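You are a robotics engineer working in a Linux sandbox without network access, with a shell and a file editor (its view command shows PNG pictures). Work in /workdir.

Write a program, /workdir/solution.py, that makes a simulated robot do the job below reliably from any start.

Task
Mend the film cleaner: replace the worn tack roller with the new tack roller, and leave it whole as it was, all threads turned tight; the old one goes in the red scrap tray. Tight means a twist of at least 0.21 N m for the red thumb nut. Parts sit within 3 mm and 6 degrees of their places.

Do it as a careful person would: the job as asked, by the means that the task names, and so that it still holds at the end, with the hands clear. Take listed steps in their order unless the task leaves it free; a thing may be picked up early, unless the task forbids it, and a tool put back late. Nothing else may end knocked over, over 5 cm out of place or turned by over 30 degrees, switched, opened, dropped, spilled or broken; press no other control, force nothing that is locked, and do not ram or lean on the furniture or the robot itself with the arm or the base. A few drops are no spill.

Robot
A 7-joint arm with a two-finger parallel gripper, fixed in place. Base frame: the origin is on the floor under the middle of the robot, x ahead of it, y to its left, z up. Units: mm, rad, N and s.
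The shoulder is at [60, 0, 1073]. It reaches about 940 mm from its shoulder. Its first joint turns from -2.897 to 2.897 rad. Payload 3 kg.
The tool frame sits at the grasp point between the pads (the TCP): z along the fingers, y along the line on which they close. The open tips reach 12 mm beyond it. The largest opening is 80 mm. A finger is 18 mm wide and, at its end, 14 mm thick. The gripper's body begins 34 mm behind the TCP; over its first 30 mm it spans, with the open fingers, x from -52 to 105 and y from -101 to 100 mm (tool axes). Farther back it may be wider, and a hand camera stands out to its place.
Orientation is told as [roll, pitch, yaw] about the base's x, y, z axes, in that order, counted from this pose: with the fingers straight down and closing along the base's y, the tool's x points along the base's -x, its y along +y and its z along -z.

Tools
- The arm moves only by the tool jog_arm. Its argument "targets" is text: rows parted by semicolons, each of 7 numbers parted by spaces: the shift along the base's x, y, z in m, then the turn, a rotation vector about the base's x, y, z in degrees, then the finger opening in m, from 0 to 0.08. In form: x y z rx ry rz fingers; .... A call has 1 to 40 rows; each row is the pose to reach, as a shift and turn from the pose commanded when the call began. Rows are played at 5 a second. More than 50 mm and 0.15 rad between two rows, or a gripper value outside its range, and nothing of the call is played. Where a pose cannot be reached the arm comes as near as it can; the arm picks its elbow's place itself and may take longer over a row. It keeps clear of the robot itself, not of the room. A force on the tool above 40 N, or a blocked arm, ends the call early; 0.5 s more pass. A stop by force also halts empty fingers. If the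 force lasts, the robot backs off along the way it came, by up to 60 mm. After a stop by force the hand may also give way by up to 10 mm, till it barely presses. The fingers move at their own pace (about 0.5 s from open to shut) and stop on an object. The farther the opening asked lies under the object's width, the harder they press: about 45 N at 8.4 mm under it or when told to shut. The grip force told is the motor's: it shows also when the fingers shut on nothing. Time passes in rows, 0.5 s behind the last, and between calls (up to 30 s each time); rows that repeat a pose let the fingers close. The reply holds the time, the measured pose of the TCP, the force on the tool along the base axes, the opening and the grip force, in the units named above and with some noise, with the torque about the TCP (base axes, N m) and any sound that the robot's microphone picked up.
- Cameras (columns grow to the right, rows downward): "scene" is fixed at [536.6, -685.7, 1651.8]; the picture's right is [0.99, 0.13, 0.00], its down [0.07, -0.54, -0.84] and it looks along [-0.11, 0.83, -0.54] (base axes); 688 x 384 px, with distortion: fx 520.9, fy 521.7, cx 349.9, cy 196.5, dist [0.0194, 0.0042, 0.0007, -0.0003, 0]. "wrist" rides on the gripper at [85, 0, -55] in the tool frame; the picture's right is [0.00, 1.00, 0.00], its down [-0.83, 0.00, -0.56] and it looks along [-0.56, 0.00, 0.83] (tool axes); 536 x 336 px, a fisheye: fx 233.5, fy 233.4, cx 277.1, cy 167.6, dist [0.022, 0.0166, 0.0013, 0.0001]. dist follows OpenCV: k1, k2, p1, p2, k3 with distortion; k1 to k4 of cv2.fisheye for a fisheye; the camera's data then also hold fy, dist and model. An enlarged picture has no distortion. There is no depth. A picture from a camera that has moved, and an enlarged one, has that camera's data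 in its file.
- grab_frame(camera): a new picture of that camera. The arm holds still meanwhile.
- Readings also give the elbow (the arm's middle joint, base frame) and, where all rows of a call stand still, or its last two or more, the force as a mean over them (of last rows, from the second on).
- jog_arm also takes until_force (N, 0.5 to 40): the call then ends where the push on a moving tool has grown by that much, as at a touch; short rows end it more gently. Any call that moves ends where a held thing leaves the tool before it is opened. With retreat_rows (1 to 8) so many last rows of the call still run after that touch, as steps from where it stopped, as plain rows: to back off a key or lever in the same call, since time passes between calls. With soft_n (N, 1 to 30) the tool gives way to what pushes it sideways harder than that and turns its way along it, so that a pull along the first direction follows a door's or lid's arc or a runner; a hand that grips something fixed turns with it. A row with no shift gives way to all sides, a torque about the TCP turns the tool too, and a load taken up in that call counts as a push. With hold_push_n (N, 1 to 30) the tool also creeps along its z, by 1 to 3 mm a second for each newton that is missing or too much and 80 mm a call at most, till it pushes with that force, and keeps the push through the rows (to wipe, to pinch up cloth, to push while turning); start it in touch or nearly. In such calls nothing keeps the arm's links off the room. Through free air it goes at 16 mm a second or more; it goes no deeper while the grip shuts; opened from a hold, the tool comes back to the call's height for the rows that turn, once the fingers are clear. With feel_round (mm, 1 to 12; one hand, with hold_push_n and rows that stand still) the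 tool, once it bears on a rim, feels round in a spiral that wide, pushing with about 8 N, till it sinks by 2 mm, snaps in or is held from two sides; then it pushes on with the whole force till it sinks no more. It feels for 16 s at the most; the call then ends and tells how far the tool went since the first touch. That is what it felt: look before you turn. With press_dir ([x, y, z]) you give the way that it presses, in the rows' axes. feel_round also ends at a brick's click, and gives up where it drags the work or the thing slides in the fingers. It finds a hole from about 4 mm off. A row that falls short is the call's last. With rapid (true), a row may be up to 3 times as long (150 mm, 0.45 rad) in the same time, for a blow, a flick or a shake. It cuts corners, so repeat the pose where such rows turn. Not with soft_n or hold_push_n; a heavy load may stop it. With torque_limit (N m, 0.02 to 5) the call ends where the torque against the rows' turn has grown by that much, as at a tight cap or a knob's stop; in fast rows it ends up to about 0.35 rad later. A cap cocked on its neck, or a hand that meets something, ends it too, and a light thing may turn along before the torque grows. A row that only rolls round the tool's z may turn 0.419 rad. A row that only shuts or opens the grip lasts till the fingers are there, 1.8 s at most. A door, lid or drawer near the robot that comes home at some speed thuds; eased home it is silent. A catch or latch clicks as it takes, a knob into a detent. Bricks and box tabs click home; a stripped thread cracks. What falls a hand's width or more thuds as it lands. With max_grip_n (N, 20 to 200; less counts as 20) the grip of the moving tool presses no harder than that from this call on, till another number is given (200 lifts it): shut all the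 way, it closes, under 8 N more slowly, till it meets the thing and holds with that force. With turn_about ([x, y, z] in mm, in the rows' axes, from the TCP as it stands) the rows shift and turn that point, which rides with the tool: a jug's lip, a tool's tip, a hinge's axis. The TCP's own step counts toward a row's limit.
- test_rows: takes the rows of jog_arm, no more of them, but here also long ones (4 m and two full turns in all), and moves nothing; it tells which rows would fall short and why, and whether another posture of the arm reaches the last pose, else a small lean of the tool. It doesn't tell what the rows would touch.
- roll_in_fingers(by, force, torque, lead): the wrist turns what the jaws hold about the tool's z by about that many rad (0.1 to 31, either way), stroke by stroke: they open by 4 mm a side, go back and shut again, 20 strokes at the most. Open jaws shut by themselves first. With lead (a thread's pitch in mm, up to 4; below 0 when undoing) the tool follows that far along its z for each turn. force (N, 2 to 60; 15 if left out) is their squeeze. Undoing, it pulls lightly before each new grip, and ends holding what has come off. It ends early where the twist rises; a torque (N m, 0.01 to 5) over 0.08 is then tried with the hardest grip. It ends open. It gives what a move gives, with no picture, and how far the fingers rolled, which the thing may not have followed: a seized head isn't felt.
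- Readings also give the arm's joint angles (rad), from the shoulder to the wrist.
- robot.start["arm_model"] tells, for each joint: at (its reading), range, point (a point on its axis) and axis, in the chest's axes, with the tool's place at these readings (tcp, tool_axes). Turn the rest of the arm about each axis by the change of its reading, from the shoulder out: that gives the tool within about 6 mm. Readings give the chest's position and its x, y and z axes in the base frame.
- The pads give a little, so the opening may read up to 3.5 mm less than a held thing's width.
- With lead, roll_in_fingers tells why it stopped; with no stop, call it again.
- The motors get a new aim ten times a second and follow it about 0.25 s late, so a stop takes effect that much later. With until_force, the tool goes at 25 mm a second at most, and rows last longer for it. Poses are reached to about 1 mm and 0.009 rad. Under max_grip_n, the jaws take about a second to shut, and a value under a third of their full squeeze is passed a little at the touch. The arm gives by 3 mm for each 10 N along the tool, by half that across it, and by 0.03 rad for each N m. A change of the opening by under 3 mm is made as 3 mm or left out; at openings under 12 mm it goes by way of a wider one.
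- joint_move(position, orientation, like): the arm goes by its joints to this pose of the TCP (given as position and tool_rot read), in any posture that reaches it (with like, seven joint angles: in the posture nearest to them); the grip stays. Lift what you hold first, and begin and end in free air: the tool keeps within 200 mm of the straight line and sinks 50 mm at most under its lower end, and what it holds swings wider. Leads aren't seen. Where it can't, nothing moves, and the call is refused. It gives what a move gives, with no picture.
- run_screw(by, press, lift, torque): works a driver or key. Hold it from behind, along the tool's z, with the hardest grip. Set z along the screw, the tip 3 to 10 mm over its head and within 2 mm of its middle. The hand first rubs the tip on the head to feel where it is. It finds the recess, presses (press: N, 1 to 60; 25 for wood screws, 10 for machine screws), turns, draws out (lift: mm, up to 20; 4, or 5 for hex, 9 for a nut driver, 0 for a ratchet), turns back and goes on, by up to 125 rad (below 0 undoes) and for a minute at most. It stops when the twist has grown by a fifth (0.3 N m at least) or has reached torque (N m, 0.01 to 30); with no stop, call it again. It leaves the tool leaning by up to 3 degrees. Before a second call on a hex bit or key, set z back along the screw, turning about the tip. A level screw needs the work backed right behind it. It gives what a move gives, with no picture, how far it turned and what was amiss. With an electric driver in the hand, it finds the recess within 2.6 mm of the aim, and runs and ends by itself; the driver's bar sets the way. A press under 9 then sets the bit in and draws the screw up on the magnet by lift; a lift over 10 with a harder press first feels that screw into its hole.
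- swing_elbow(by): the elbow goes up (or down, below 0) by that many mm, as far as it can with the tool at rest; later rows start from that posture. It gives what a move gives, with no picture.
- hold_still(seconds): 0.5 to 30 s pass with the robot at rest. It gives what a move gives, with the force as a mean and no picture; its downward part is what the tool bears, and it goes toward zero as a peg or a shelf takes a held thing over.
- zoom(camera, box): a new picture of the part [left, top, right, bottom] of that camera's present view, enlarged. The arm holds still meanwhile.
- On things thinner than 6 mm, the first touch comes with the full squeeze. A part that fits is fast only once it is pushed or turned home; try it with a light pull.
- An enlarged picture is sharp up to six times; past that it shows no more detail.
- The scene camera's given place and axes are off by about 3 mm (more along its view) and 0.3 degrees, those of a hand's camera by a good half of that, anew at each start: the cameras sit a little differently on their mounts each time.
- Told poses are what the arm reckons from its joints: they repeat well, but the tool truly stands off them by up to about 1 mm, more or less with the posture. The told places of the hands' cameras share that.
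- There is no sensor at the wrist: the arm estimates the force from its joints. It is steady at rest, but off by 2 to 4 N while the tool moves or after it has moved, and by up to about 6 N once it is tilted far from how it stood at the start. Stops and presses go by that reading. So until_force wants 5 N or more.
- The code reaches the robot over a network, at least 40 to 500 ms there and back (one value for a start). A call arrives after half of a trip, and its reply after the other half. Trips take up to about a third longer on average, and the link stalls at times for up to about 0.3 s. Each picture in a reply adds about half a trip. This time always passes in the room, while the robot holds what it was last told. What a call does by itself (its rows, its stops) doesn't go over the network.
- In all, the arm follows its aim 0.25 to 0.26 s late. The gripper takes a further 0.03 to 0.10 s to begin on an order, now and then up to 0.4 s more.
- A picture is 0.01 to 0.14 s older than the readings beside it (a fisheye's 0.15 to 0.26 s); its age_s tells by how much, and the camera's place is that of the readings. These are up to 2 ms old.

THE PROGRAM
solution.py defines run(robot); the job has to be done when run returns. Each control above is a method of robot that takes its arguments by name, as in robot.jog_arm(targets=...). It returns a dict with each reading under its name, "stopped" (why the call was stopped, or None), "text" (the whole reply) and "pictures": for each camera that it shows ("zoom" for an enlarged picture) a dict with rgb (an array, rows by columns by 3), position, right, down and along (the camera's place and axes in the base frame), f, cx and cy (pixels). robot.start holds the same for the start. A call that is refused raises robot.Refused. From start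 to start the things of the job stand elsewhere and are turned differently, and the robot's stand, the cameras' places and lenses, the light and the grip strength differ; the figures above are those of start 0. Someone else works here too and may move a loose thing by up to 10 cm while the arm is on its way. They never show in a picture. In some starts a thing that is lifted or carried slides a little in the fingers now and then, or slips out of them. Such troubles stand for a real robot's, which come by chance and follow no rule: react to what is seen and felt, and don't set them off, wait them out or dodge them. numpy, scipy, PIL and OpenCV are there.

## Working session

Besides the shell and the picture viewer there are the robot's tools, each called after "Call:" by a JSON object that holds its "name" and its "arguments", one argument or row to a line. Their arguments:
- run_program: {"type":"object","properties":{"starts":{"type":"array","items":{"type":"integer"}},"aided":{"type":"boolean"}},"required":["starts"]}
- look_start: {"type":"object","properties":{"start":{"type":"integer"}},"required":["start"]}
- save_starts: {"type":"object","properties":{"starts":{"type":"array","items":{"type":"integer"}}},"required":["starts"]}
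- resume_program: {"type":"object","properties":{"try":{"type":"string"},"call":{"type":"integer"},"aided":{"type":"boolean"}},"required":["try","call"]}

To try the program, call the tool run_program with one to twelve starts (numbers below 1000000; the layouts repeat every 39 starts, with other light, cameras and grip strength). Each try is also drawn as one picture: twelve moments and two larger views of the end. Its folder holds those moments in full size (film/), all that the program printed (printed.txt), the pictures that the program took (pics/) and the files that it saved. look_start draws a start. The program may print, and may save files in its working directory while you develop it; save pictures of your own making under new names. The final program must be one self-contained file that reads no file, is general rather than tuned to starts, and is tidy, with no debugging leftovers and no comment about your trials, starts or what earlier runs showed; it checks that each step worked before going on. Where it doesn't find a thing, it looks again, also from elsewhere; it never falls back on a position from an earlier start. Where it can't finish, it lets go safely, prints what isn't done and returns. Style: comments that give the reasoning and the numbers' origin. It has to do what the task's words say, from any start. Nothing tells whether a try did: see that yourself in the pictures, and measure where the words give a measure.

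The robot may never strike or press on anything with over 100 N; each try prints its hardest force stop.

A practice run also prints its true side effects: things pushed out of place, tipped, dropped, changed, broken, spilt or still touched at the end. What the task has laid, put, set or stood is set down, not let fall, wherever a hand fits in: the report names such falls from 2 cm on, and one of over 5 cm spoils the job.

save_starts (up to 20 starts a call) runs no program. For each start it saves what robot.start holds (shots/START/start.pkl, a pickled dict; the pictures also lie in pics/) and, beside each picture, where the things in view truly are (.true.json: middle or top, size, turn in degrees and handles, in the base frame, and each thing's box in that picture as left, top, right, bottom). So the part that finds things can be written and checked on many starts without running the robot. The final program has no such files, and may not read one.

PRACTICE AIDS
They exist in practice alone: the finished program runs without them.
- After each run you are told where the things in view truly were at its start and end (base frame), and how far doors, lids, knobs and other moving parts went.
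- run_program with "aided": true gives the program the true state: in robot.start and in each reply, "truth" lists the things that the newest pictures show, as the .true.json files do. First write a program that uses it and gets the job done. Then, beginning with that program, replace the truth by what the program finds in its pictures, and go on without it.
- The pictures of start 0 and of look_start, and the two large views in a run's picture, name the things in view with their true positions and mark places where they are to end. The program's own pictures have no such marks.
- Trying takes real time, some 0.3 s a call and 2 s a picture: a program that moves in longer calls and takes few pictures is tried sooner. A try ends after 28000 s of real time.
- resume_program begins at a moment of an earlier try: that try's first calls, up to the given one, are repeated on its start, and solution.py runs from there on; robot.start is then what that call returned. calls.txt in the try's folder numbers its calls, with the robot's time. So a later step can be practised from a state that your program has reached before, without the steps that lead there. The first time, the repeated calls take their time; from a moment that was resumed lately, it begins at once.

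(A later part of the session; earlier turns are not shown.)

```bash
cd /workdir/runs/004_start1 && ls -R . && cat calls.txt && head -c 3500 printed.txt; python3 -c "
from PIL import Image
import glob
W=Image.new('RGB',(536*3,536*2))
for i,n in enumerate(['card_zoom','mach_zoom','az_zoom','bz_zoom','cz_zoom','d_wrist']):
    im=Image.open(glob.glob('**/'+n+'.png',recursive=True)[0]); print(im.size); im.thumbnail((536,536)); W.paste(im,(536*(i%3),536*(i//3)))
W.save('/workdir/pics/v.png')"
```

```text
.:
a_wrist.png
az_zoom.png
b_wrist.png
bz_zoom.png
c_wrist.png
calls.txt
card_zoom.png
cz_zoom.png
d_wrist.png
film
film.png
mach_zoom.png
pics
printed.txt
solution.py

./film:
00_0s.png
01_0s.png
02_7s.png
03_7s.png
04_7s.png
05_7s.png
06_13s.png
07_13s.png
08_13s.png
09_13s.png
10_18s.png
11_18s.png

./pics:
000_scene.json
000_scene.png
000_wrist.json
000_wrist.png
001_zoom.json
001_zoom.png
003_wrist.json
003_wrist.png
004_zoom.json
004_zoom.png
005_zoom.json
005_zoom.png
008_wrist.json
008_wrist.png
009_zoom.json
009_zoom.png
011_wrist.json
011_wrist.png
012_zoom.json
012_zoom.png
016_wrist.json
016_wrist.png
1 0.2 s zoom
2 3.2 s jog_arm
3 3.5 s grab_frame
4 4.2 s zoom
5 4.9 s zoom
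6 7.3 s jog_arm
7 7.7 s grab_frame
8 8.3 s zoom
9 10.6 s jog_arm
10 11.0 s grab_frame
11 11.6 s zoom
12 13.2 s jog_arm
13 16.8 s jog_arm
14 17.2 s grab_frame
[{'name': 'new tack roller', 'centre': [279.0, 711.0, 758.0], 'size': [182.0, 36.0, 36.0], 'yaw': -150.0, 'tilt': 0, 'foot_top_z': [740.0, 776.0]}, {'name': 'white adhesive roll', 'centre': [541.0, 562.0, 837.0], 'size': [182.0, 36.0, 36.0], 'yaw': -45.0, 'tilt': 0, 'foot_top_z': [819.0, 855.0]}, {'name': 'yellow bridge bar', 'centre': [541.0, 562.0, 862.0], 'size': [260.0, 40.0, 12.0], 'yaw': -45.0, 'tilt': 0, 'foot_top_z': [856.0, 868.0]}, {'name': 'red thumb nut', 'centre': [462.0, 641.0, 877.0], 'size': [30.0, 30.0, 17.0], 'yaw': -45.0, 'tilt': 0, 'foot_top_z': [868.0, 885.0]}, {'name': 'red thumb nut', 'centre': [620.0, 483.0, 877.0], 'size': [30.0, 30.0, 17.0], 'yaw': -45.0, 'tilt': 0, 'foot_top_z': [868.0, 885.0]}, {'name': 'worn tack roller', 'centre': [541.0, 562.0, 801.0], 'size': [182.0, 36.0, 36.0], 'yaw': -45.0, 'tilt': 0, 'foot_top_z': [783.0, 819.0]}, {'name': 'red scrap tray', 'top': [767.0, 378.0, 744.0], 'size': [220.0, 100.0], 'yaw': -45.0}]
card zoom (382, 688, 3) {'position': array([ 598.5,  -51.6, 1698.7]), 'right': array([0.9761, 0.2171, 0.    ]), 'down': array([ 0.1755, -0.7892, -0.5886]), 'along': array([-0.1278,  0.5745, -0.8084]), 'f': 792.8, 'cx': 144.5, 'cy': 276.5, 'age_s': 0.03}
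t: 3.2
position: [498.5, 520.4, 1000.5]
tool_rot: [-0.002, 0.004, 0.784]
force: [-0.1, 1.4, 2.7]
wrist_torque: [-0.09, -0.23, 0.06]
finger_gap: 80.1
grip_force: 0.1
joint angles: [0.695, 0.478, 0.211, 1.595, -0.11, 1.084, 0.152]
elbow: [215.0, 152.1, 1317.1]
joints allow a turn about the tool's z of: [2.094, -4.189]
chest position: [-0.0, 0.1, 1073.1]
chest axes: [[1.0, 0.0, 0.0001], [0.0, 1.0, 0.0], [-0.0001, 0.0, 1.0]] [] ['stopped', 'text', 't', 'position', 'tool_rot', 'force', 'wrist_torque', 'finger_gap', 'grip_force', 'joint angles', 'elbow', "joints allow a turn about the tool's z of", 'chest position', 'chest axes', 'truth', 'pictures']
a wrist (336, 536, 3) {'position': array([ 437.4,  461.4, 1055.5]), 'right': array([-0.7055,  0.7088,  0.0013]), 'down': array([0.587 , 0.5832, 0.5614]), 'along': array([ 0.3971,  0.3968, -0.8275]), 'f': 233.5, 'cx': 277.1, 'cy': 167.6, 'fy': 233.4, 'dist': array([0.022 , 0.0166, 0.0013, 0.0001]), 'model': 'fisheye', 'age_s': 0.233}
mach zoom (382, 688, 3) {'position': array([ 598.5,  -51.6, 1698.7]), 'right': array([0.9761, 0.2171, 0.    ]), 'down': array([ 0.1755, -0.7892, -0.5886]), 'along': array([-0.1278,  0.5745, -0.8084]), 'f': 1214.4, 'cx': 254.4, 'cy': 144.0, 'age_s': 0.031}
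az zoom (536, 536, 3) {'position': array([ 437.4,  461.1, 1055.6]), 'right': array([-0.7049,  0.7094,  0.0014]), 'down': array([0.5873, 0.5825, 0.5618]), 'along': array([ 0.3977,  0.3968, -0.8272]), 'f': 519.2, 'cx': 274.0, 'cy': 289.6, 'age_s': 0.219}
t: 7.3
position: [498.7, 519.6, 1000.1]
tool_rot: [0.0, -0.609, 0.78]
force: [0.4, 0.6, 2.9]
wrist_torque: [0.04, 0.05, 0.35]
finger_gap: 80.1
grip_force: 0.0
joint angles: [0.77, 0.302, 0.072, 2.098, -0.356, 0.143, 0.389]
elbow: [179.9, 124.1, 1350.0]
joints allow a turn about the tool's z of: [2.793, -4.538]
chest position: [0.1, 0.1, 1073.1]
chest axes: [[1.0, 0.0, 0.0], [0.0, 1.0, 0.0], [0.0, 0.0, 1.0]] [] ['stopped', 'text', 't', 'position', 'tool_rot', 'force', 'wrist_torque', 'finger_gap', 'grip_force', 'joint angles', 'elbow', "joints allow a turn about the tool's z of", 'chest position', 'chest axes', 'truth', 'pictures']
b wrist (336, 536, 3) {'position': array([426.1, 449.8, 996.7]), 'right': array([-0.7039,  0.7103,  0.0019]), 'down': array([0.2554, 0.(688, 382)
(688, 382)
(536, 536)
(536, 536)
(536, 536)
(536, 336)
```

View /workdir/pics/v.png

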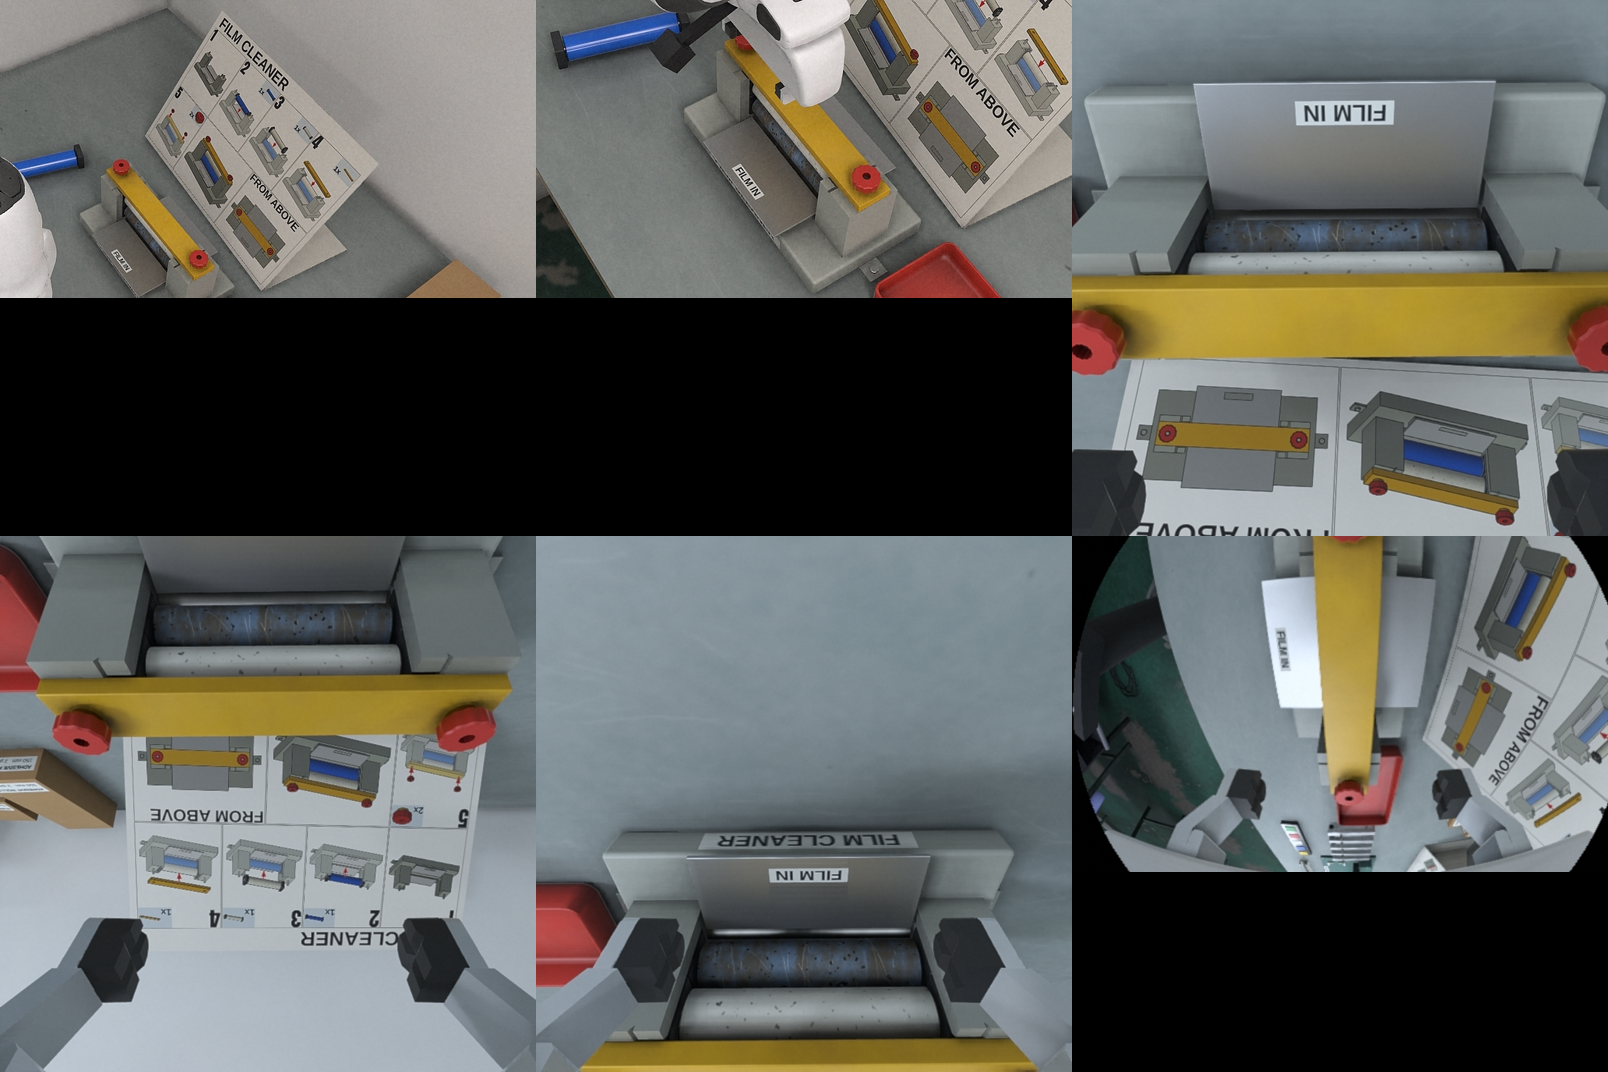

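```bash
cd /workdir && cat > dev.py <<'E'
import numpy as np, pickle, time
from scipy.spatial.transform import Rotation as Rot
from PIL import Image
Z=np.array([0,0,1.])
class A:
    def __init__(s,robot):
        s.robot=robot; s.r=robot.start; s.g=s.r['finger_gap']; s.sync(); s.log=open('log.txt','a'); s.T={}; s.note(s.r,'start')
    def sync(s):
        s.p=np.array(s.r['position'],float); s.R=Rot.from_euler('xyz',s.r['tool_rot']).as_matrix()
    def note(s,r,tag):
        s.log.write(f'--- {tag}\n'+r['text']+'\n')
        for t in r.get('truth') or []:
            s.log.write('   '+str(t)+'\n')
        s.log.flush()
    def call(s,name,**k):
        r=getattr(s.robot,name)(**k); s.note(r,name+str({a:b for a,b in k.items() if a!='targets'}))
        if 'position' in r: s.r=r
        return r
    def go(s,p=None,rpy=None,g=None,step=40,hold=0,**k):
        p=s.p if p is None else np.array(p,float)
        R=s.R if rpy is None else Rot.from_euler('xyz',np.radians(rpy)).as_matrix()
        if g is not None: s.g=g
        d=p-s.p; rv=Rot.from_matrix(R@s.R.T).as_rotvec()
        n=int(max(1,np.ceil(np.linalg.norm(d)/step),np.ceil(np.linalg.norm(rv)/0.13)))
        rows=['%f %f %f %f %f %f %f'%(*(d*k/n/1000),*np.degrees(rv*k/n),s.g/1000) for k in range(1,n+1)]
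        rows+=rows[-1:]*hold
        r=s.call('jog_arm',targets=';'.join(rows),**k); s.p=p; s.R=R
        if r['stopped']: s.sync()
        return r
    def pic(s,name,box=None,cam='wrist'):
        r=s.call('grab_frame',camera=cam) if box is None else s.call('zoom',camera=cam,box=box)
        p=list(r['pictures'].values())[0]
        Image.fromarray(p['rgb']).save(name+'.png'); pickle.dump((p,dict(position=s.r['position'],tool_rot=s.r['tool_rot'],gap=s.r['finger_gap']),r.get('truth')),open(name+'.pkl','wb'))
        return r
    def brief(s,tag):
        r=s.r; print(tag,r['t'],r['position'],np.round(np.degrees(r['tool_rot']),1),r['force'],r['wrist_torque'],r['finger_gap'],r['grip_force'],r['stopped'])
def thing(tr,name): return [t for t in tr if t['name']==name]
E
cat > mk.sh <<'E'
#!/bin/bash
cat dev.py $1 > solution.py
E
chmod +x mk.sh
cat > e1.py <<'E'
def run(robot):
    a=A(robot)
    C=np.array([541.,562,0.]); u=np.array([.7071,-.7071,0]); v=np.array([.7071,.7071,0])
    N=C+u*112
    a.go(N+Z*960,[0,0,45],g=50); a.pic('n0',[217,150,337,270])
    a.go(N+Z*900); a.pic('n1',[197,140,357,300])
    a.go(N+Z*883,step=10,until_force=10); a.brief('down'); a.pic('n2',[177,140,377,340])
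    r=a.call('roll_in_fingers',by=-6.28,force=30,torque=1.0,lead=-1.0); a.sync(); print(r['text'][-600:]); a.brief('roll')
    r=a.pic('n3',[177,140,377,340]); print(thing(r['truth'],'red thumb nut'))
    r=a.call('roll_in_fingers',by=-31,force=20,lead=-1.0); a.sync(); print(r['text'][-600:]); a.brief('roll')
    r=a.pic('n4',[177,140,377,340]); print(thing(r['truth'],'red thumb nut'))
E
./mk.sh e1.py
cat > mont.py <<'E'
import sys
from PIL import Image, ImageDraw
# mont.py out cols cell files...
out,cols,cell=sys.argv[1],int(sys.argv[2]),int(sys.argv[3]); fs=sys.argv[4:]
ims=[Image.open(f).convert('RGB') for f in fs]
ims=[im.resize((cell,int(im.height*cell/im.width)),Image.LANCZOS) for im in ims]
h=max(im.height for im in ims); rows=(len(ims)+cols-1)//cols
W=Image.new('RGB',(cell*cols,h*rows))
for i,(im,f) in enumerate(zip(ims,fs)):
    ImageDraw.Draw(im).text((3,3),'/'.join(f.split('/')[-3:])[-40:],fill=(255,255,0))
    W.paste(im,(cell*(i%cols),h*(i//cols)))
W.save(out)
E
```

```text
(no output)
```

Call:
{"name": "run_program", "arguments": {
  "starts": [1],
  "aided": true
}}

```text
start 1: the program crashed; ended at 7 s after 6 calls; force stops 0; side effects: none; picture: runs/005_start1/film.png
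truly, at the start (base frame, mm): new tack roller middle [279.0, 711.0, 758.0], turned -150.0 degrees; white adhesive roll middle [541.0, 562.0, 837.0], turned -45.0 degrees; yellow bridge bar middle [541.0, 562.0, 862.0], turned -45.0 degrees; red thumb nut middle [462.0, 641.0, 877.0], turned -45.0 degrees; red thumb nut middle [620.0, 483.0, 877.0], turned -45.0 degrees; worn tack roller middle [541.0, 562.0, 801.0], turned -45.0 degrees; red scrap tray top [767.0, 378.0, 744.0], turned -45.0 degrees
truly, at the end (base frame, mm): new tack roller middle [279.0, 711.0, 758.0], turned -150.0 degrees; white adhesive roll middle [541.0, 562.0, 837.0], turned -45.0 degrees; yellow bridge bar middle [541.0, 562.0, 862.0], turned -45.0 degrees; red thumb nut middle [462.0, 641.0, 877.0], turned -45.0 degrees; red thumb nut middle [620.0, 483.0, 877.0], turned -45.0 degrees; worn tack roller middle [541.0, 562.0, 801.0], turned -45.0 degrees; red scrap tray top [767.0, 378.0, 744.0], turned -45.0 degrees; red scrap tray middle [767.0, 378.0, 755.0], turned -45.0 degrees; leaflet middle [678.0, 752.0, 873.0], turned -50.0 degrees; test lever middle [869.0, 240.0, 759.0], turned -44.0 degrees; test lever middle [905.0, 205.0, 759.0], turned -47.0 degrees; pack of adhesive rolls middle [1025.0, 537.0, 765.0], turned -42.0 degrees
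down 6.7 [620.3, 482.8, 882.8] [ 0.   0.  45.1] [-1.1, -0.4, 1.6] [0.14, -0.12, 0.22] 50.1 0.0 None
Traceback (most recent call last):
  File "solution.py", line 44, in run
    a.go(N+Z*883,step=10,until_force=10); a.brief('down'); a.pic('n2',[177,140,377,340])
                                                           ~~~~~^^^^^^^^^^^^^^^^^^^^^^^^
  File "solution.py", line 31, in pic
    r=s.call('grab_frame',camera=cam) if box is None else s.call('zoom',camera=cam,box=box)
                                                          ~~~~~~^^^^^^^^^^^^^^^^^^^^^^^^^^^
  File "solution.py", line 16, in call
    r=getattr(s.robot,name)(**k); s.note(r,name+str({a:b for a,b in k.items() if a!='targets'}))
Refused: 340 is not a number from 0 to 336
```

```bash
cd /workdir && sed -i 's/\[177,140,377,340\]/[187,150,367,330]/g' e1.py && ./mk.sh e1.py
```

```text
(no output)
```

Call:
{"name": "run_program", "arguments": {
  "starts": [1],
  "aided": true
}}

```text
start 1: the program ran to its end; ended at 97 s after 10 calls; force stops 0; side effects: none; picture: runs/006_start1/film.png
truly, at the start (base frame, mm): new tack roller middle [279.0, 711.0, 758.0], turned -150.0 degrees; white adhesive roll middle [541.0, 562.0, 837.0], turned -45.0 degrees; yellow bridge bar middle [541.0, 562.0, 862.0], turned -45.0 degrees; red thumb nut middle [462.0, 641.0, 877.0], turned -45.0 degrees; red thumb nut middle [620.0, 483.0, 877.0], turned -45.0 degrees; worn tack roller middle [541.0, 562.0, 801.0], turned -45.0 degrees; red scrap tray top [767.0, 378.0, 744.0], turned -45.0 degrees
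truly, at the end (base frame, mm): new tack roller middle [279.0, 711.0, 758.0], turned -150.0 degrees; white adhesive roll middle [541.0, 562.0, 837.0], turned -45.0 degrees; yellow bridge bar middle [541.0, 562.0, 862.0], turned -45.0 degrees; red thumb nut middle [620.0, 483.0, 880.0], turned -26.0 degrees; worn tack roller middle [541.0, 562.0, 801.0], turned -45.0 degrees; red scrap tray top [767.0, 378.0, 744.0], turned -45.0 degrees; red scrap tray middle [767.0, 378.0, 755.0], turned -45.0 degrees; leaflet middle [678.0, 752.0, 873.0], turned -50.0 degrees; test lever middle [869.0, 240.0, 759.0], turned -44.0 degrees; test lever middle [905.0, 205.0, 759.0], turned -47.0 degrees; pack of adhesive rolls middle [1025.0, 537.0, 765.0], turned -42.0 degrees
down 6.8 [620.2, 482.8, 883.1] [ 0.   0.  45.1] [-1.3, -0.4, 0.8] [0.14, -0.08, 0.21] 50.1 0.0 None
t: 32.6
position: [619.5, 482.5, 883.7]
tool_rot: [0.004, -0.005, -2.351]
force: [0.3, 1.1, 3.0]
mean force: [0.24, 1.07, 2.98]
wrist_torque: [-0.15, 0.08, 0.03]
finger_gap: 45.4
grip_force: 0.0
joint angles: [0.264, 0.93, 0.651, 1.316, -0.585, 1.093, -2.941]
elbow: [329.0, 125.3, 1209.0]
chest position: [0.1, 0.1, 1073.1]
chest axes: [[1.0, 0.0, 0.0], [0.0, 1.0, 0.0], [0.0, 0.0, 1.0]]
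fingers rolled: -6.283
strokes: 3
roll 32.6 [619.5, 482.5, 883.7] [   0.2   -0.3 -134.7] [0.3, 1.1, 3.0] [-0.15, 0.08, 0.03] 45.4 0.0 None
[{'name': 'red thumb nut', 'centre': [462.0, 641.0, 877.0], 'size': [30.0, 30.0, 17.0], 'yaw': -45.0, 'tilt': 0, 'foot_top_z': [868.0, 885.0]}, {'name': 'red thumb nut', 'centre': [620.0, 483.0, 878.0], 'size': [30.0, 30.0, 17.0], 'yaw': -45.0, 'tilt': 0, 'foot_top_z': [869.0, 886.0]}]
t: 96.5
position: [619.4, 482.9, 884.6]
tool_rot: [0.012, -0.007, -1.993]
force: [-0.3, -0.5, 3.3]
mean force: [-0.36, -0.54, 3.25]
wrist_torque: [0.04, -0.12, 0.12]
finger_gap: 45.6
grip_force: 0.0
joint angles: [0.239, 0.944, 0.696, 1.318, -0.637, 1.103, -3.272]
elbow: [332.1, 121.0, 1207.0]
chest position: [0.1, 0.1, 1073.1]
chest axes: [[1.0, 0.0, 0.0], [0.0, 1.0, 0.0], [0.0, 0.0, 1.0]]
fingers rolled: -12.915
strokes: 5
roll 96.5 [619.4, 482.9, 884.6] [   0.7   -0.4 -114.2] [-0.3, -0.5, 3.3] [0.04, -0.12, 0.12] 45.6 0.0 None
[{'name': 'red thumb nut', 'centre': [462.0, 641.0, 877.0], 'size': [30.0, 30.0, 17.0], 'yaw': -45.0, 'tilt': 0, 'foot_top_z': [868.0, 885.0]}, {'name': 'red thumb nut', 'centre': [620.0, 483.0, 880.0], 'size': [30.0, 30.0, 17.0], 'yaw': -26.0, 'tilt': 0, 'foot_top_z': [872.0, 889.0]}]
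```

```bash
cd /workdir && python3 mont.py pics/v.png 3 500 runs/006_start1/n{0,1,2,3,4}.png runs/006_start1/film/11*.png
```

```text
(no output)
```

View /workdir/pics/v.png

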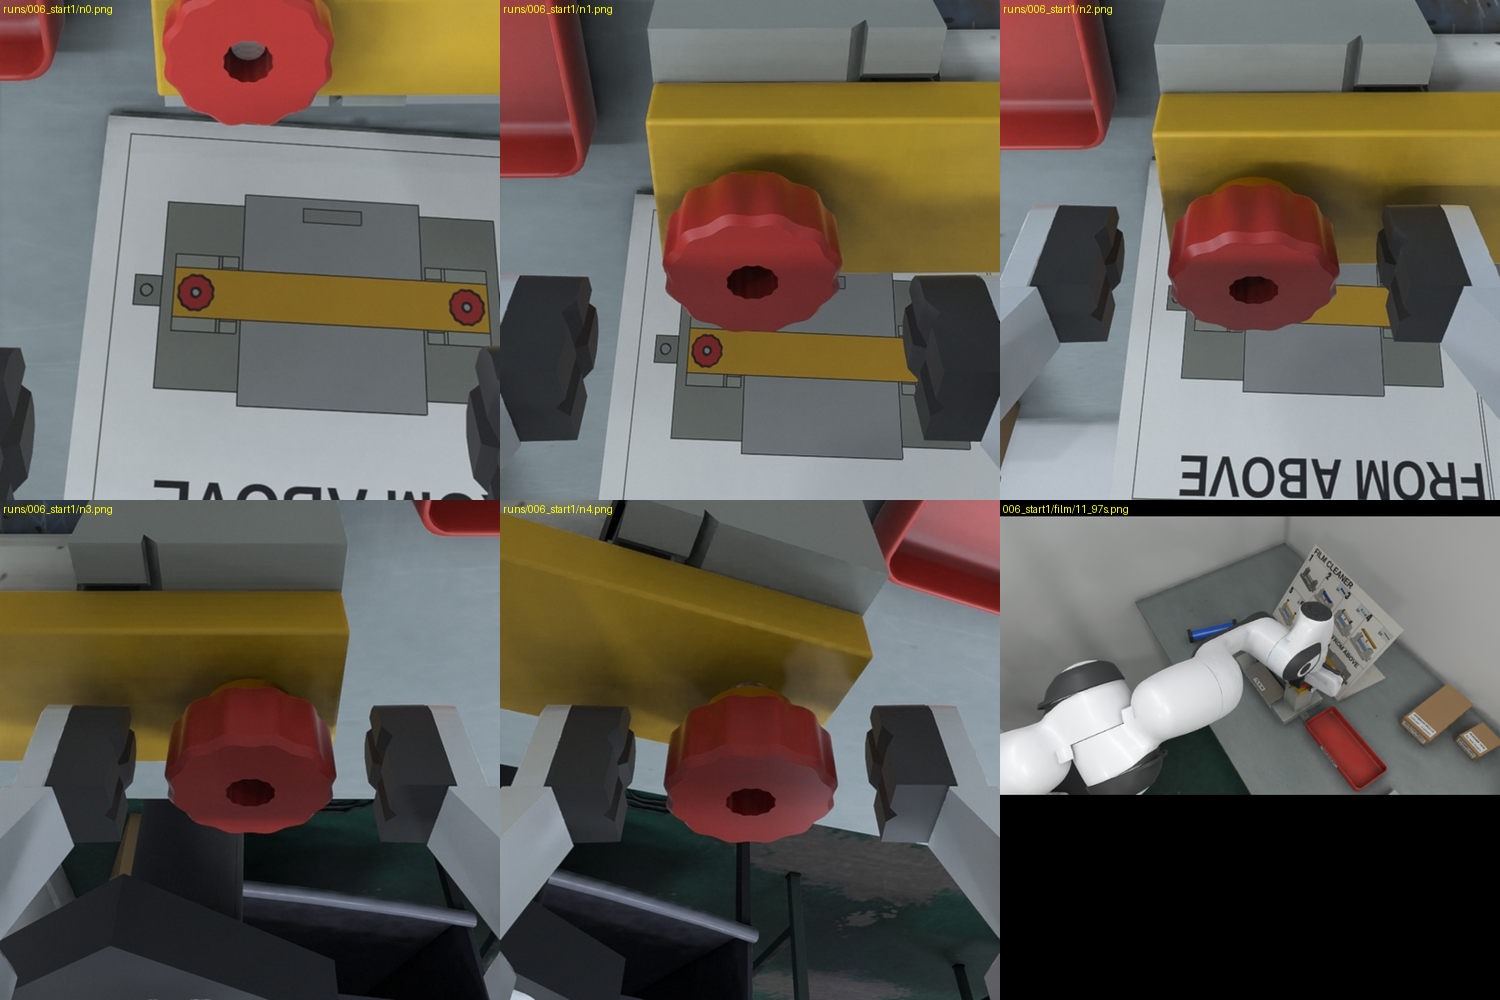

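```bash
cd /workdir && cat > e2.py <<'E'
def run(robot):
    a=A(robot)
    for k in range(5):
        r=a.call('roll_in_fingers',by=-31,force=20,lead=-1.0); a.sync(); print(r['text'].split('chest axes')[1][55:]); a.brief('roll')
        r=a.pic(f'n{k}',[187,150,367,330]); print(thing(r['truth'],'red thumb nut')[-1])
        if a.r['finger_gap']<33: break
    a.g=20
    a.go(a.p+Z*30); a.brief('up'); r=a.pic('n9',[187,120,367,300]); print(thing(r['truth'],'red thumb nut')[-1])
E
./mk.sh e2.py; cat runs/006_start1/calls.txt
```

```text
1 2.5 s jog_arm
2 2.8 s zoom
3 4.4 s jog_arm
4 4.8 s zoom
5 6.8 s jog_arm
6 7.1 s zoom
7 32.6 s roll_in_fingers
8 32.9 s zoom
9 96.5 s roll_in_fingers
10 96.9 s zoom
```

Call:
{"name": "resume_program", "arguments": {
  "try": "runs/006_start1",
  "call": 9,
  "aided": true
}}

```text
start 1: the program ran to its end; ended at 196 s after 6 calls; force stops 0; side effects: fc nut is still touched; picture: runs/007_start1/film.png
truly, at the start (base frame, mm): new tack roller middle [279.0, 711.0, 758.0], turned -150.0 degrees; white adhesive roll middle [541.0, 562.0, 837.0], turned -45.0 degrees; yellow bridge bar middle [541.0, 562.0, 862.0], turned -45.0 degrees; red thumb nut middle [462.0, 641.0, 877.0], turned -45.0 degrees; red thumb nut middle [620.0, 483.0, 877.0], turned -45.0 degrees; worn tack roller middle [541.0, 562.0, 801.0], turned -45.0 degrees; red scrap tray top [767.0, 378.0, 744.0], turned -45.0 degrees
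truly, at the end (base frame, mm): new tack roller middle [279.0, 711.0, 758.0], turned -150.0 degrees; white adhesive roll middle [541.0, 562.0, 837.0], turned -45.0 degrees; yellow bridge bar middle [541.0, 562.0, 862.0], turned -45.0 degrees; red thumb nut middle [620.0, 483.0, 920.0], turned -27.0 degrees; worn tack roller middle [541.0, 562.0, 801.0], turned -45.0 degrees; red scrap tray top [767.0, 378.0, 744.0], turned -45.0 degrees; red scrap tray middle [767.0, 378.0, 755.0], turned -45.0 degrees; leaflet middle [678.0, 752.0, 873.0], turned -50.0 degrees; test lever middle [869.0, 240.0, 759.0], turned -44.0 degrees; test lever middle [905.0, 205.0, 759.0], turned -47.0 degrees; pack of adhesive rolls middle [1025.0, 537.0, 765.0], turned -42.0 degrees
ingers rolled: -12.566
strokes: 5
roll 159.7 [619.7, 483.2, 885.3] [ 4.000e-01 -1.000e-01 -1.136e+02] [0.2, 0.2, 1.6] [-0.04, 0.04, 0.1] 46.2 0.0 None
{'name': 'red thumb nut', 'centre': [620.0, 483.0, 883.0], 'size': [30.0, 30.0, 17.0], 'yaw': -27.0, 'tilt': 0, 'foot_top_z': [874.0, 891.0]}
ingers rolled: -6.283
strokes: 3
stopped: it has come off its thread and is still held
roll 193.7 [619.4, 482.9, 891.6] [ 0.000e+00  1.000e-01 -1.132e+02] [-1.1, -0.5, 1.5] [0.11, -0.01, 0.17] 30.0 17.0 it has come off its thread and is still held
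{'name': 'red thumb nut', 'centre': [620.0, 483.0, 890.0], 'size': [30.0, 30.0, 17.0], 'yaw': -27.0, 'tilt': 0, 'foot_top_z': [881.0, 898.0]}
up 195.4 [619.9, 482.6, 922.2] [ 0.000e+00  1.000e-01 -1.133e+02] [-0.8, -0.3, 1.9] [0.12, -0.18, 0.2] 30.0 43.7 None
{'name': 'red thumb nut', 'centre': [620.0, 483.0, 920.0], 'size': [30.0, 30.0, 17.0], 'yaw': -27.0, 'tilt': 0, 'foot_top_z': [912.0, 929.0]}
```

```bash
cd /workdir && python3 mont.py pics/v.png 3 450 runs/007_start1/n{0,1,9}.png; cat runs/007_start1/calls.txt | tail -7
```

```text
9 96.5 s roll_in_fingers
10 159.7 s roll_in_fingers
11 160.0 s zoom
12 193.7 s roll_in_fingers
13 194.0 s zoom
14 195.4 s jog_arm
15 195.8 s zoom
```

View /workdir/pics/v.png

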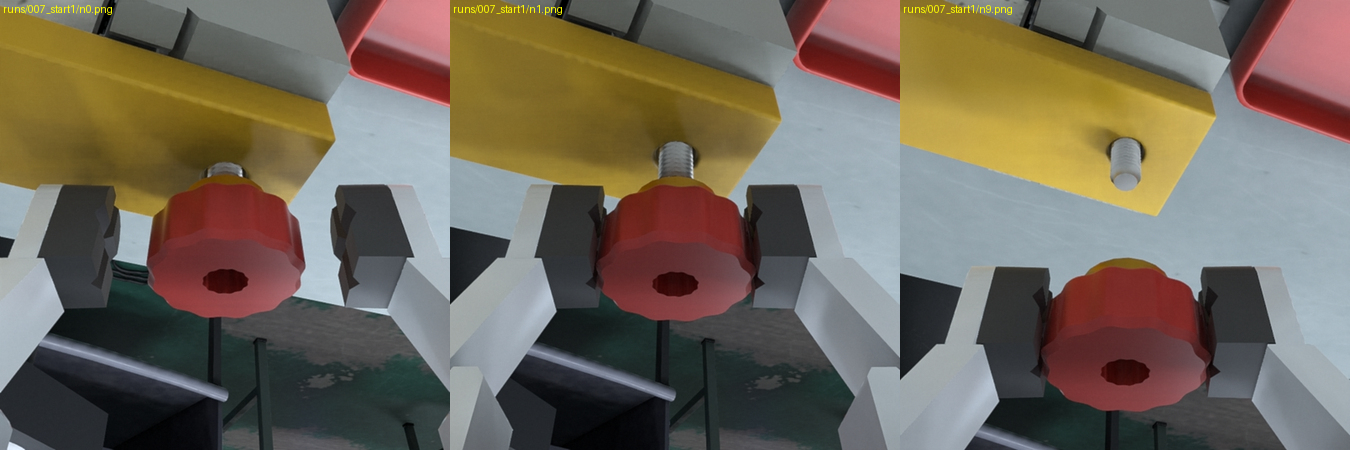

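```bash
cd /workdir && cat > ortho.py <<'E'
import pickle, json, numpy as np, cv2
def proj(p,X):
    d=X-p['position']; x=d@p['right']; y=d@p['down']; z=d@p['along']
    m=p.get('model'); 
    if m=='fisheye':
        r=np.hypot(x,y); th=np.arctan2(r,z); k=p['dist']; t2=th*th
        s=th*(1+t2*(k[0]+t2*(k[1]+t2*(k[2]+t2*k[3]))))/np.maximum(r,1e-9); x=x*s;y=y*s
    else:
        x=x/z;y=y/z
        if m=='radial':
            k1,k2,p1,p2,k3=p['dist']; r2=x*x+y*y; s=1+r2*(k1+r2*(k2+r2*k3))
            x,y=x*s+2*p1*x*y+p2*(r2+2*x*x),y*s+p1*(r2+2*y*y)+2*p2*x*y
    return np.stack([p['f']*x+p['cx'],p.get('fy',p['f'])*y+p['cy']],-1)
def truth(s):
    return json.load(open(f'shots/{s}/pics/000_scene.true.json'))['things']
if __name__=='__main__':
    out=[]
    for s in range(39):
        d=pickle.load(open(f'shots/{s}/start.pkl','rb')); p=d['pictures']['scene']; T=truth(s)
        b=[t for t in T if t['name'].startswith('yell')][0]; a=np.radians(b['yaw']); u=np.array([np.cos(a),np.sin(a),0]); v=np.array([-u[1],u[0],0])
        C=np.array([*b['centre'][:2],740.])
        U,V=np.meshgrid(np.arange(-700,600,2.5),np.arange(550,-350,-2.5))
        px=proj(p,C+U[...,None]*u+V[...,None]*v).astype(np.float32)
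        im=cv2.remap(p['rgb'],px[...,0],px[...,1],cv2.INTER_LINEAR)
        for k in range(-700,600,100): cv2.line(im,(int((k+700)/2.5),0),(int((k+700)/2.5),360),(255,255,0) if k==0 else (90,90,90),1)
        for k in range(-300,550,100): cv2.line(im,(0,int((550-k)/2.5)),(520,int((550-k)/2.5)),(255,255,0) if k==0 else (90,90,90),1)
        S=np.array([60,0,740.])-C; c=(int((S@u+700)/2.5),int((550-S@v)/2.5)); cv2.circle(im,c,int(795/2.5),(0,255,255),1)
        cv2.putText(im,str(s),(5,20),0,.7,(255,0,255),2)
        n=[t for t in T if t['name'].startswith('new')][0]; N=np.array(n['centre'])-C
        print(s,'new uv',int(N@u),int(N@v),'yaw',int(n['yaw']-b['yaw'])%180,'reach',int(np.hypot(n['centre'][0]-60,n['centre'][1])),'shoulder uv',int(S@u),int(S@v), end=' || ' if s%2==0 else '\n')
        out.append(im)
    sel=[0,4,5,11,16,22,23,26,27,31,37,36]
    cv2.imwrite('pics/v.png',np.vstack([np.hstack([out[i] for i in sel[k:k+3]]) for k in range(0,12,3)])[...,::-1])
E
python3 ortho.py
```

```text
0 new uv -396 -67 yaw 65 reach 728 shoulder uv 57 -637 || 1 new uv -290 -79 yaw 75 reach 743 shoulder uv 57 -737
2 new uv -273 7 yaw 97 reach 837 shoulder uv 107 -738 || 3 new uv -306 61 yaw 175 reach 787 shoulder uv 57 -637
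4 new uv -205 -94 yaw 136 reach 614 shoulder uv -42 -687 || 5 new uv -219 159 yaw 103 reach 861 shoulder uv 14 -670
6 new uv -343 0 yaw 150 reach 796 shoulder uv 57 -688 || 7 new uv -366 82 yaw 58 reach 855 shoulder uv 7 -687
8 new uv -277 -122 yaw 148 reach 547 shoulder uv -92 -637 || 9 new uv -318 124 yaw 69 reach 828 shoulder uv 7 -637
10 new uv -221 -38 yaw 109 reach 706 shoulder uv 57 -688 || 11 new uv -255 -103 yaw 28 reach 706 shoulder uv 57 -737
12 new uv -303 67 yaw 55 reach 815 shoulder uv 107 -637 || 13 new uv -287 -127 yaw 5 reach 615 shoulder uv 57 -637
14 new uv -354 72 yaw 119 reach 820 shoulder uv 57 -637 || 15 new uv -247 -21 yaw 136 reach 733 shoulder uv 57 -688
16 new uv -282 -142 yaw 48 reach 661 shoulder uv 207 -587 || 17 new uv -233 113 yaw 16 reach 774 shoulder uv -42 -637
18 new uv -299 9 yaw 122 reach 738 shoulder uv 57 -637 || 19 new uv -289 -14 yaw 86 reach 781 shoulder uv 107 -687
20 new uv -251 -31 yaw 136 reach 688 shoulder uv -42 -687 || 21 new uv -268 5 yaw 158 reach 745 shoulder uv 7 -687
22 new uv -329 92 yaw 132 reach 756 shoulder uv 114 -520 || 23 new uv -166 136 yaw 174 reach 710 shoulder uv -85 -570
24 new uv -300 -60 yaw 99 reach 791 shoulder uv 107 -738 || 25 new uv -271 -87 yaw 86 reach 640 shoulder uv 57 -637
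26 new uv -282 202 yaw 61 reach 752 shoulder uv -142 -537 || 27 new uv -261 8 yaw 148 reach 811 shoulder uv 57 -737
28 new uv -277 -103 yaw 71 reach 561 shoulder uv 7 -587 || 29 new uv -316 51 yaw 98 reach 787 shoulder uv -42 -687
30 new uv -311 -44 yaw 117 reach 673 shoulder uv 7 -637 || 31 new uv -203 -35 yaw 80 reach 710 shoulder uv -92 -737
32 new uv -283 -57 yaw 101 reach 699 shoulder uv 107 -637 || 33 new uv -264 1 yaw 4 reach 676 shoulder uv -42 -637
34 new uv -299 -48 yaw 52 reach 731 shoulder uv 57 -688 || 35 new uv -284 -4 yaw 67 reach 742 shoulder uv 7 -687
36 new uv -258 155 yaw 115 reach 873 shoulder uv 107 -637 || 37 new uv -334 -6 yaw 131 reach 708 shoulder uv -85 -670
38 new uv -217 -126 yaw 103 reach 692 shoulder uv 107 -738 || 
```

View /workdir/pics/v.png

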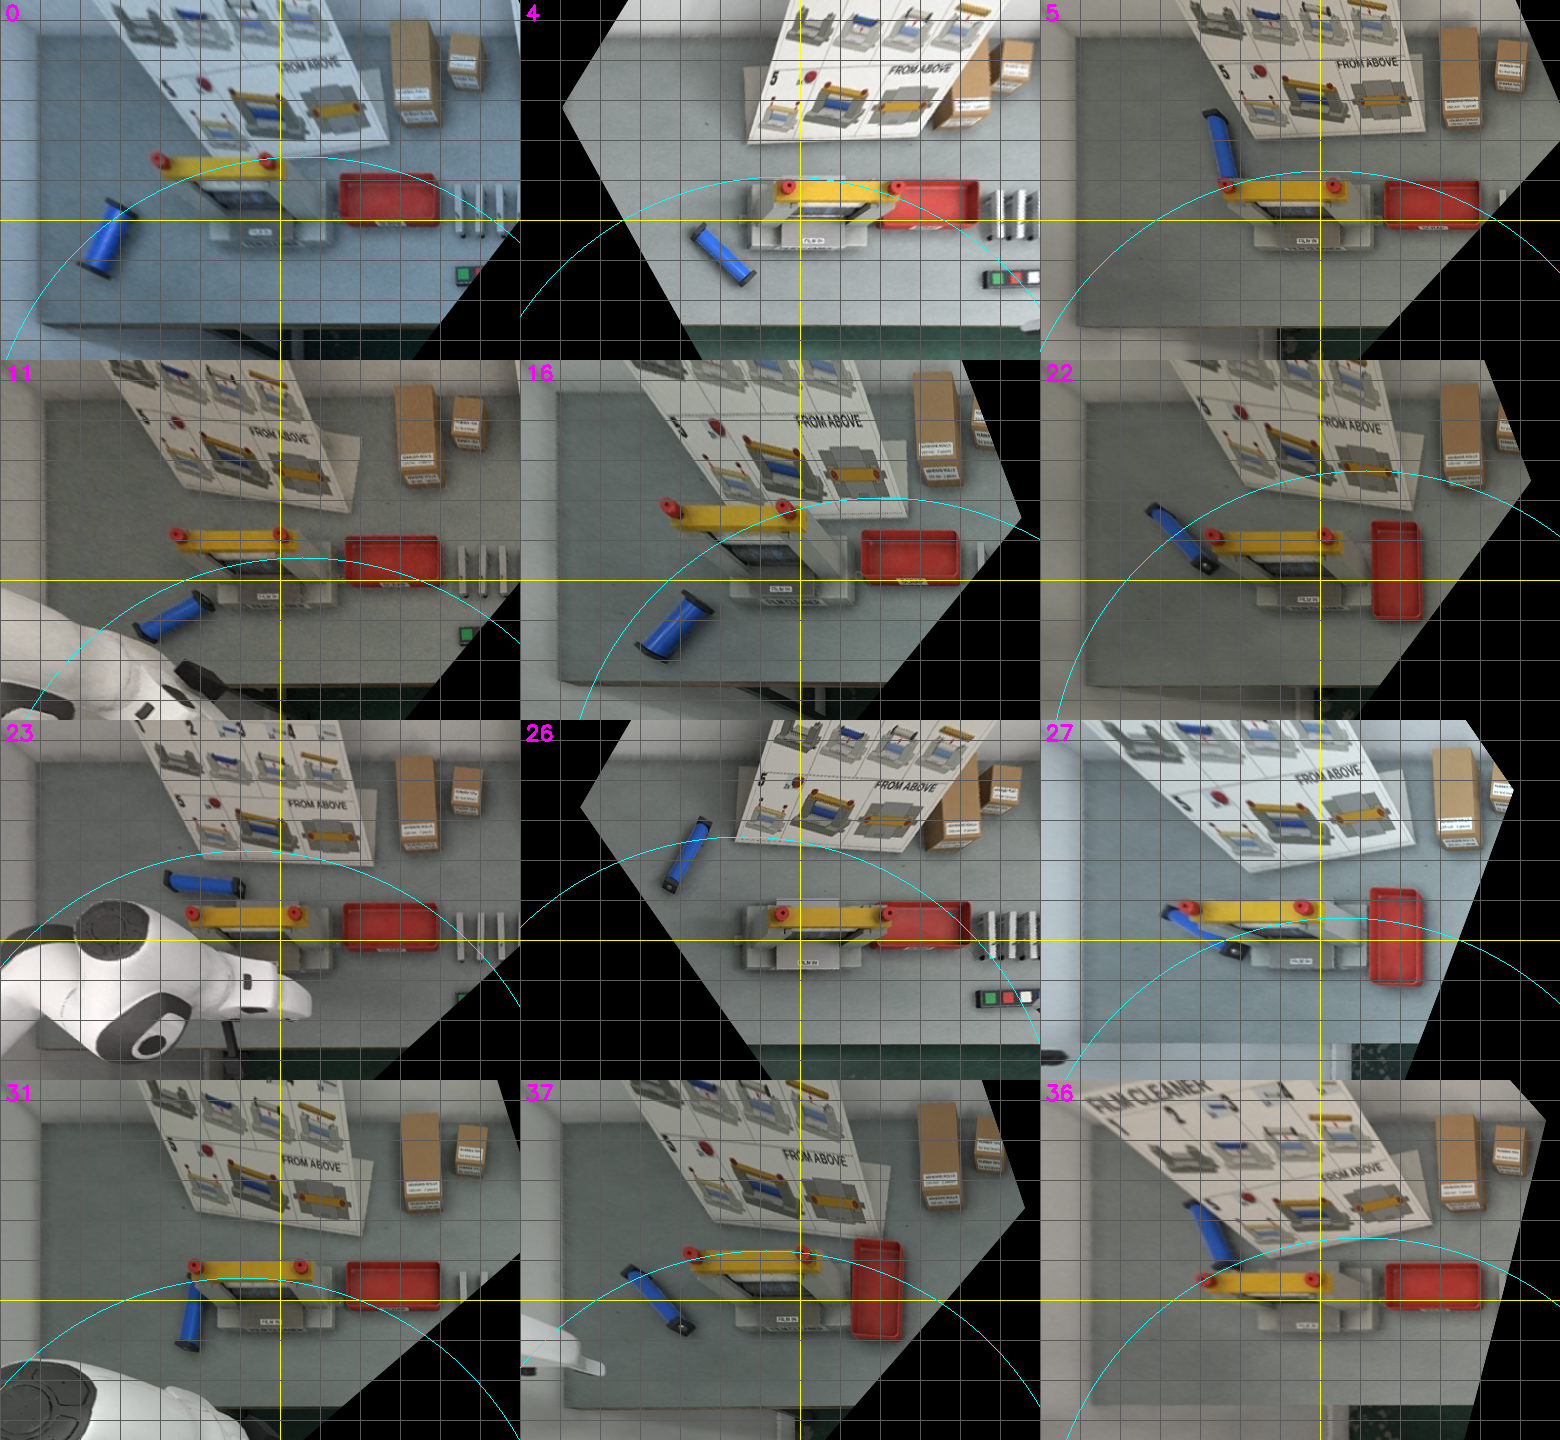

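```bash
cd /workdir && cat > e3.py <<'E'
def run(robot):
    a=A(robot); a.g=20; t0=time.time()
    C=np.array([541.,562,0.]); u=np.array([.7071,-.7071,0]); v=np.array([.7071,.7071,0])
    P=lambda U,V,z: C+u*U+v*V+Z*z
    a.go(P(112,0,940),[0,0,-45]); a.go(P(200,-130,940),[0,0,45]); a.go(P(200,-130,770)); a.go(P(200,-130,745),step=5,until_force=6); a.brief('nut down')
    a.go(g=50,hold=3); a.go(a.p+Z*60); r=a.pic('n0',[187,100,367,280]); print(thing(r['truth'],'red thumb nut'))
    a.go(P(200,-130,940)); a.go(P(-112,0,940)); a.go(P(-112,0,882)); 
    for k in range(5):
        r=a.call('roll_in_fingers',by=-31,force=20,lead=-1.25); a.sync(); print(r['text'].split('chest axes')[1][55:].replace('\n',' ')); a.brief('roll'); print(time.time()-t0)
        if a.r['finger_gap']<33: break
    a.g=20
    a.go(a.p+Z*50); a.go(P(-112,0,940),[0,0,-45]);a.go(P(280,-130,940),[0,0,45]); a.go(P(280,-130,770)); a.go(P(280,-130,745),step=5,until_force=6); a.brief('nut down')
    a.go(g=60,hold=3); a.go(a.p+Z*190); 
    a.go(P(0,0,960),[0,0,-45]); a.pic('b0'); a.go(P(-30,0,900)); a.pic('b1');  a.go(P(-30,0,869)); a.pic('b2'); print(time.time()-t0)
E
./mk.sh e3.py
```

```text
(no output)
```

Call:
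{"name": "resume_program", "arguments": {
  "try": "runs/007_start1",
  "call": 14,
  "aided": true
}}

```text
start 1: the program crashed; ended at 201 s after 4 calls; force stops 1, the hardest at 55 N; side effects: fc nut is still touched; picture: runs/008_start1/film.png
truly, at the start (base frame, mm): new tack roller middle [279.0, 711.0, 758.0], turned -150.0 degrees; white adhesive roll middle [541.0, 562.0, 837.0], turned -45.0 degrees; yellow bridge bar middle [541.0, 562.0, 862.0], turned -45.0 degrees; red thumb nut middle [462.0, 641.0, 877.0], turned -45.0 degrees; red thumb nut middle [620.0, 483.0, 877.0], turned -45.0 degrees; worn tack roller middle [541.0, 562.0, 801.0], turned -45.0 degrees; red scrap tray top [767.0, 378.0, 744.0], turned -45.0 degrees
truly, at the end (base frame, mm): new tack roller middle [279.0, 711.0, 758.0], turned -150.0 degrees; white adhesive roll middle [541.0, 562.0, 837.0], turned -45.0 degrees; yellow bridge bar middle [541.0, 562.0, 862.0], turned -45.0 degrees; red thumb nut middle [620.0, 483.0, 884.0], turned -2.0 degrees; worn tack roller middle [541.0, 562.0, 801.0], turned -45.0 degrees; red scrap tray top [767.0, 378.0, 744.0], turned -45.0 degrees; red scrap tray middle [767.0, 378.0, 755.0], turned -45.0 degrees; leaflet middle [678.0, 752.0, 873.0], turned -50.0 degrees; test lever middle [869.0, 240.0, 759.0], turned -44.0 degrees; test lever middle [905.0, 205.0, 759.0], turned -47.0 degrees; pack of adhesive rolls middle [1025.0, 537.0, 765.0], turned -42.0 degrees
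Traceback (most recent call last):
  File "solution.py", line 42, in run
    a.go(P(112,0,940),[0,0,-45]); a.go(P(200,-130,940),[0,0,45]); a.go(P(200,-130,770)); a.go(P(200,-130,745),step=5,until_force=6); a.brief('nut down')
                                                                                         ~~~~^^^^^^^^^^^^^^^^^^^^^^^^^^^^^^^^^^^^^^
  File "solution.py", line 27, in go
    r=s.call('jog_arm',targets=';'.join(rows),**k); s.p=p; s.R=R
  File "solution.py", line 16, in call
    r=getattr(s.robot,name)(**k); s.note(r,name+str({a:b for a,b in k.items() if a!='targets'}))
Refused: the rows must be a list of 1 to 40 entries
```

```bash
cd /workdir; grep -v "^   {" runs/008_start1/log.txt | grep -v chest | cut -c1-300
```

```text
--- start
t: 195.4
position: [620.0, 482.7, 922.2]
tool_rot: [0.0, 0.002, -1.978]
force: [-0.8, -0.3, 1.9]
wrist_torque: [0.12, -0.18, 0.2]
finger_gap: 30.0
grip_force: 43.6
joint angles: [0.218, 0.901, 0.731, 1.306, -0.607, 1.157, -3.309]
elbow: [327.0, 116.1, 1221.1]
joints allow a turn about the tool's z of: [5.76, -0.349]
--- jog_arm{}
t: 197.7
position: [619.9, 482.7, 930.2]
tool_rot: [0.004, 0.0, -1.428]
force: [-0.3, 1.0, 2.1]
wrist_torque: [-0.21, -0.06, 0.13]
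finger_gap: 30.0
grip_force: 44.0
joint angles: [-0.035, 1.532, 1.676, 1.248, -1.571, 1.681, -3.641]
elbow: [377.9, 71.2, 1094.0]
out of reach, approached as far as the arm can: row 6 (row 6: joint 7 at its end (1 is at the shoulder); short by 3.0 mm and 0.157 rad)
joints allow a turn about the tool's z of: [5.585, 0.0]
--- jog_arm{}
t: 198.7
position: [619.6, 483.0, 930.2]
tool_rot: [0.004, 0.002, -1.428]
force: [-0.5, 1.1, 1.7]
wrist_torque: [-0.17, -0.11, 0.12]
finger_gap: 30.0
grip_force: 44.1
joint angles: [-0.035, 1.532, 1.676, 1.248, -1.571, 1.681, -3.639]
elbow: [377.9, 71.2, 1094.0]
out of reach, approached as far as the arm can: row 1 (row 1: joint 7 at its end (1 is at the shoulder); short by 12.0 mm and 0.122 rad)
joints allow a turn about the tool's z of: [5.585, 0.0]
--- jog_arm{}
t: 200.2
position: [619.1, 484.5, 878.8]
tool_rot: [0.011, 0.005, -1.428]
force: [-4.1, -2.7, 4.9]
wrist_torque: [0.09, -0.08, -0.03]
finger_gap: 29.4
grip_force: 42.3
joint angles: [-0.044, 1.456, 1.461, 1.276, -1.435, 1.491, -3.636]
elbow: [377.9, 68.0, 1100.0]
joints allow a turn about the tool's z of: [5.76, 0.0]
stops so far: 1, the hardest at 55 N
stopped in row 4: the force on the tool passed its limit at 55 N (the readings are from after the stop); the commanded pose is now the measured one
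```

```bash
cd /workdir && cat > e4.py <<'E'
def run(robot):
    a=A(robot); p=robot.start['pictures']['scene']; t0=time.time()
    print(p['position'],p['along'])
    P=np.array([500.,150,1050])
    d=P+Z*80-p['position']; d/=np.linalg.norm(d); az=np.degrees(np.arctan2(d[1],d[0])); el=np.degrees(np.arcsin(-d[2])); print(az,el)
    def shot(n):
        c=np.array(a.r['position'])+a.R@np.array([0,0,90.])-p['position']; x=p['f']*(c@p['right'])/(c@p['along'])+p['cx']; y=p['f']*(c@p['down'])/(c@p['along'])+p['cy']
        h=p['f']*150/(c@p['along']); b=[max(0,x-h),max(0,y-h),min(688,x+h),min(384,y+h)]; a.pic(n,[int(k) for k in b],'scene'); a.brief(n)
    for n,yaw,g in (('x',0,80),('y',90,80),('y2',90,30),('x2',180,30)):
        R=Rot.from_euler('z',az,degrees=True)*Rot.from_euler('y',el,degrees=True)*Rot.from_euler('z',yaw,degrees=True)
        a.go(P,R.as_euler('xyz',degrees=True),g=g,hold=2); shot(n)
    print(time.time()-t0)
E
./mk.sh e4.py
```

```text
(no output)
```

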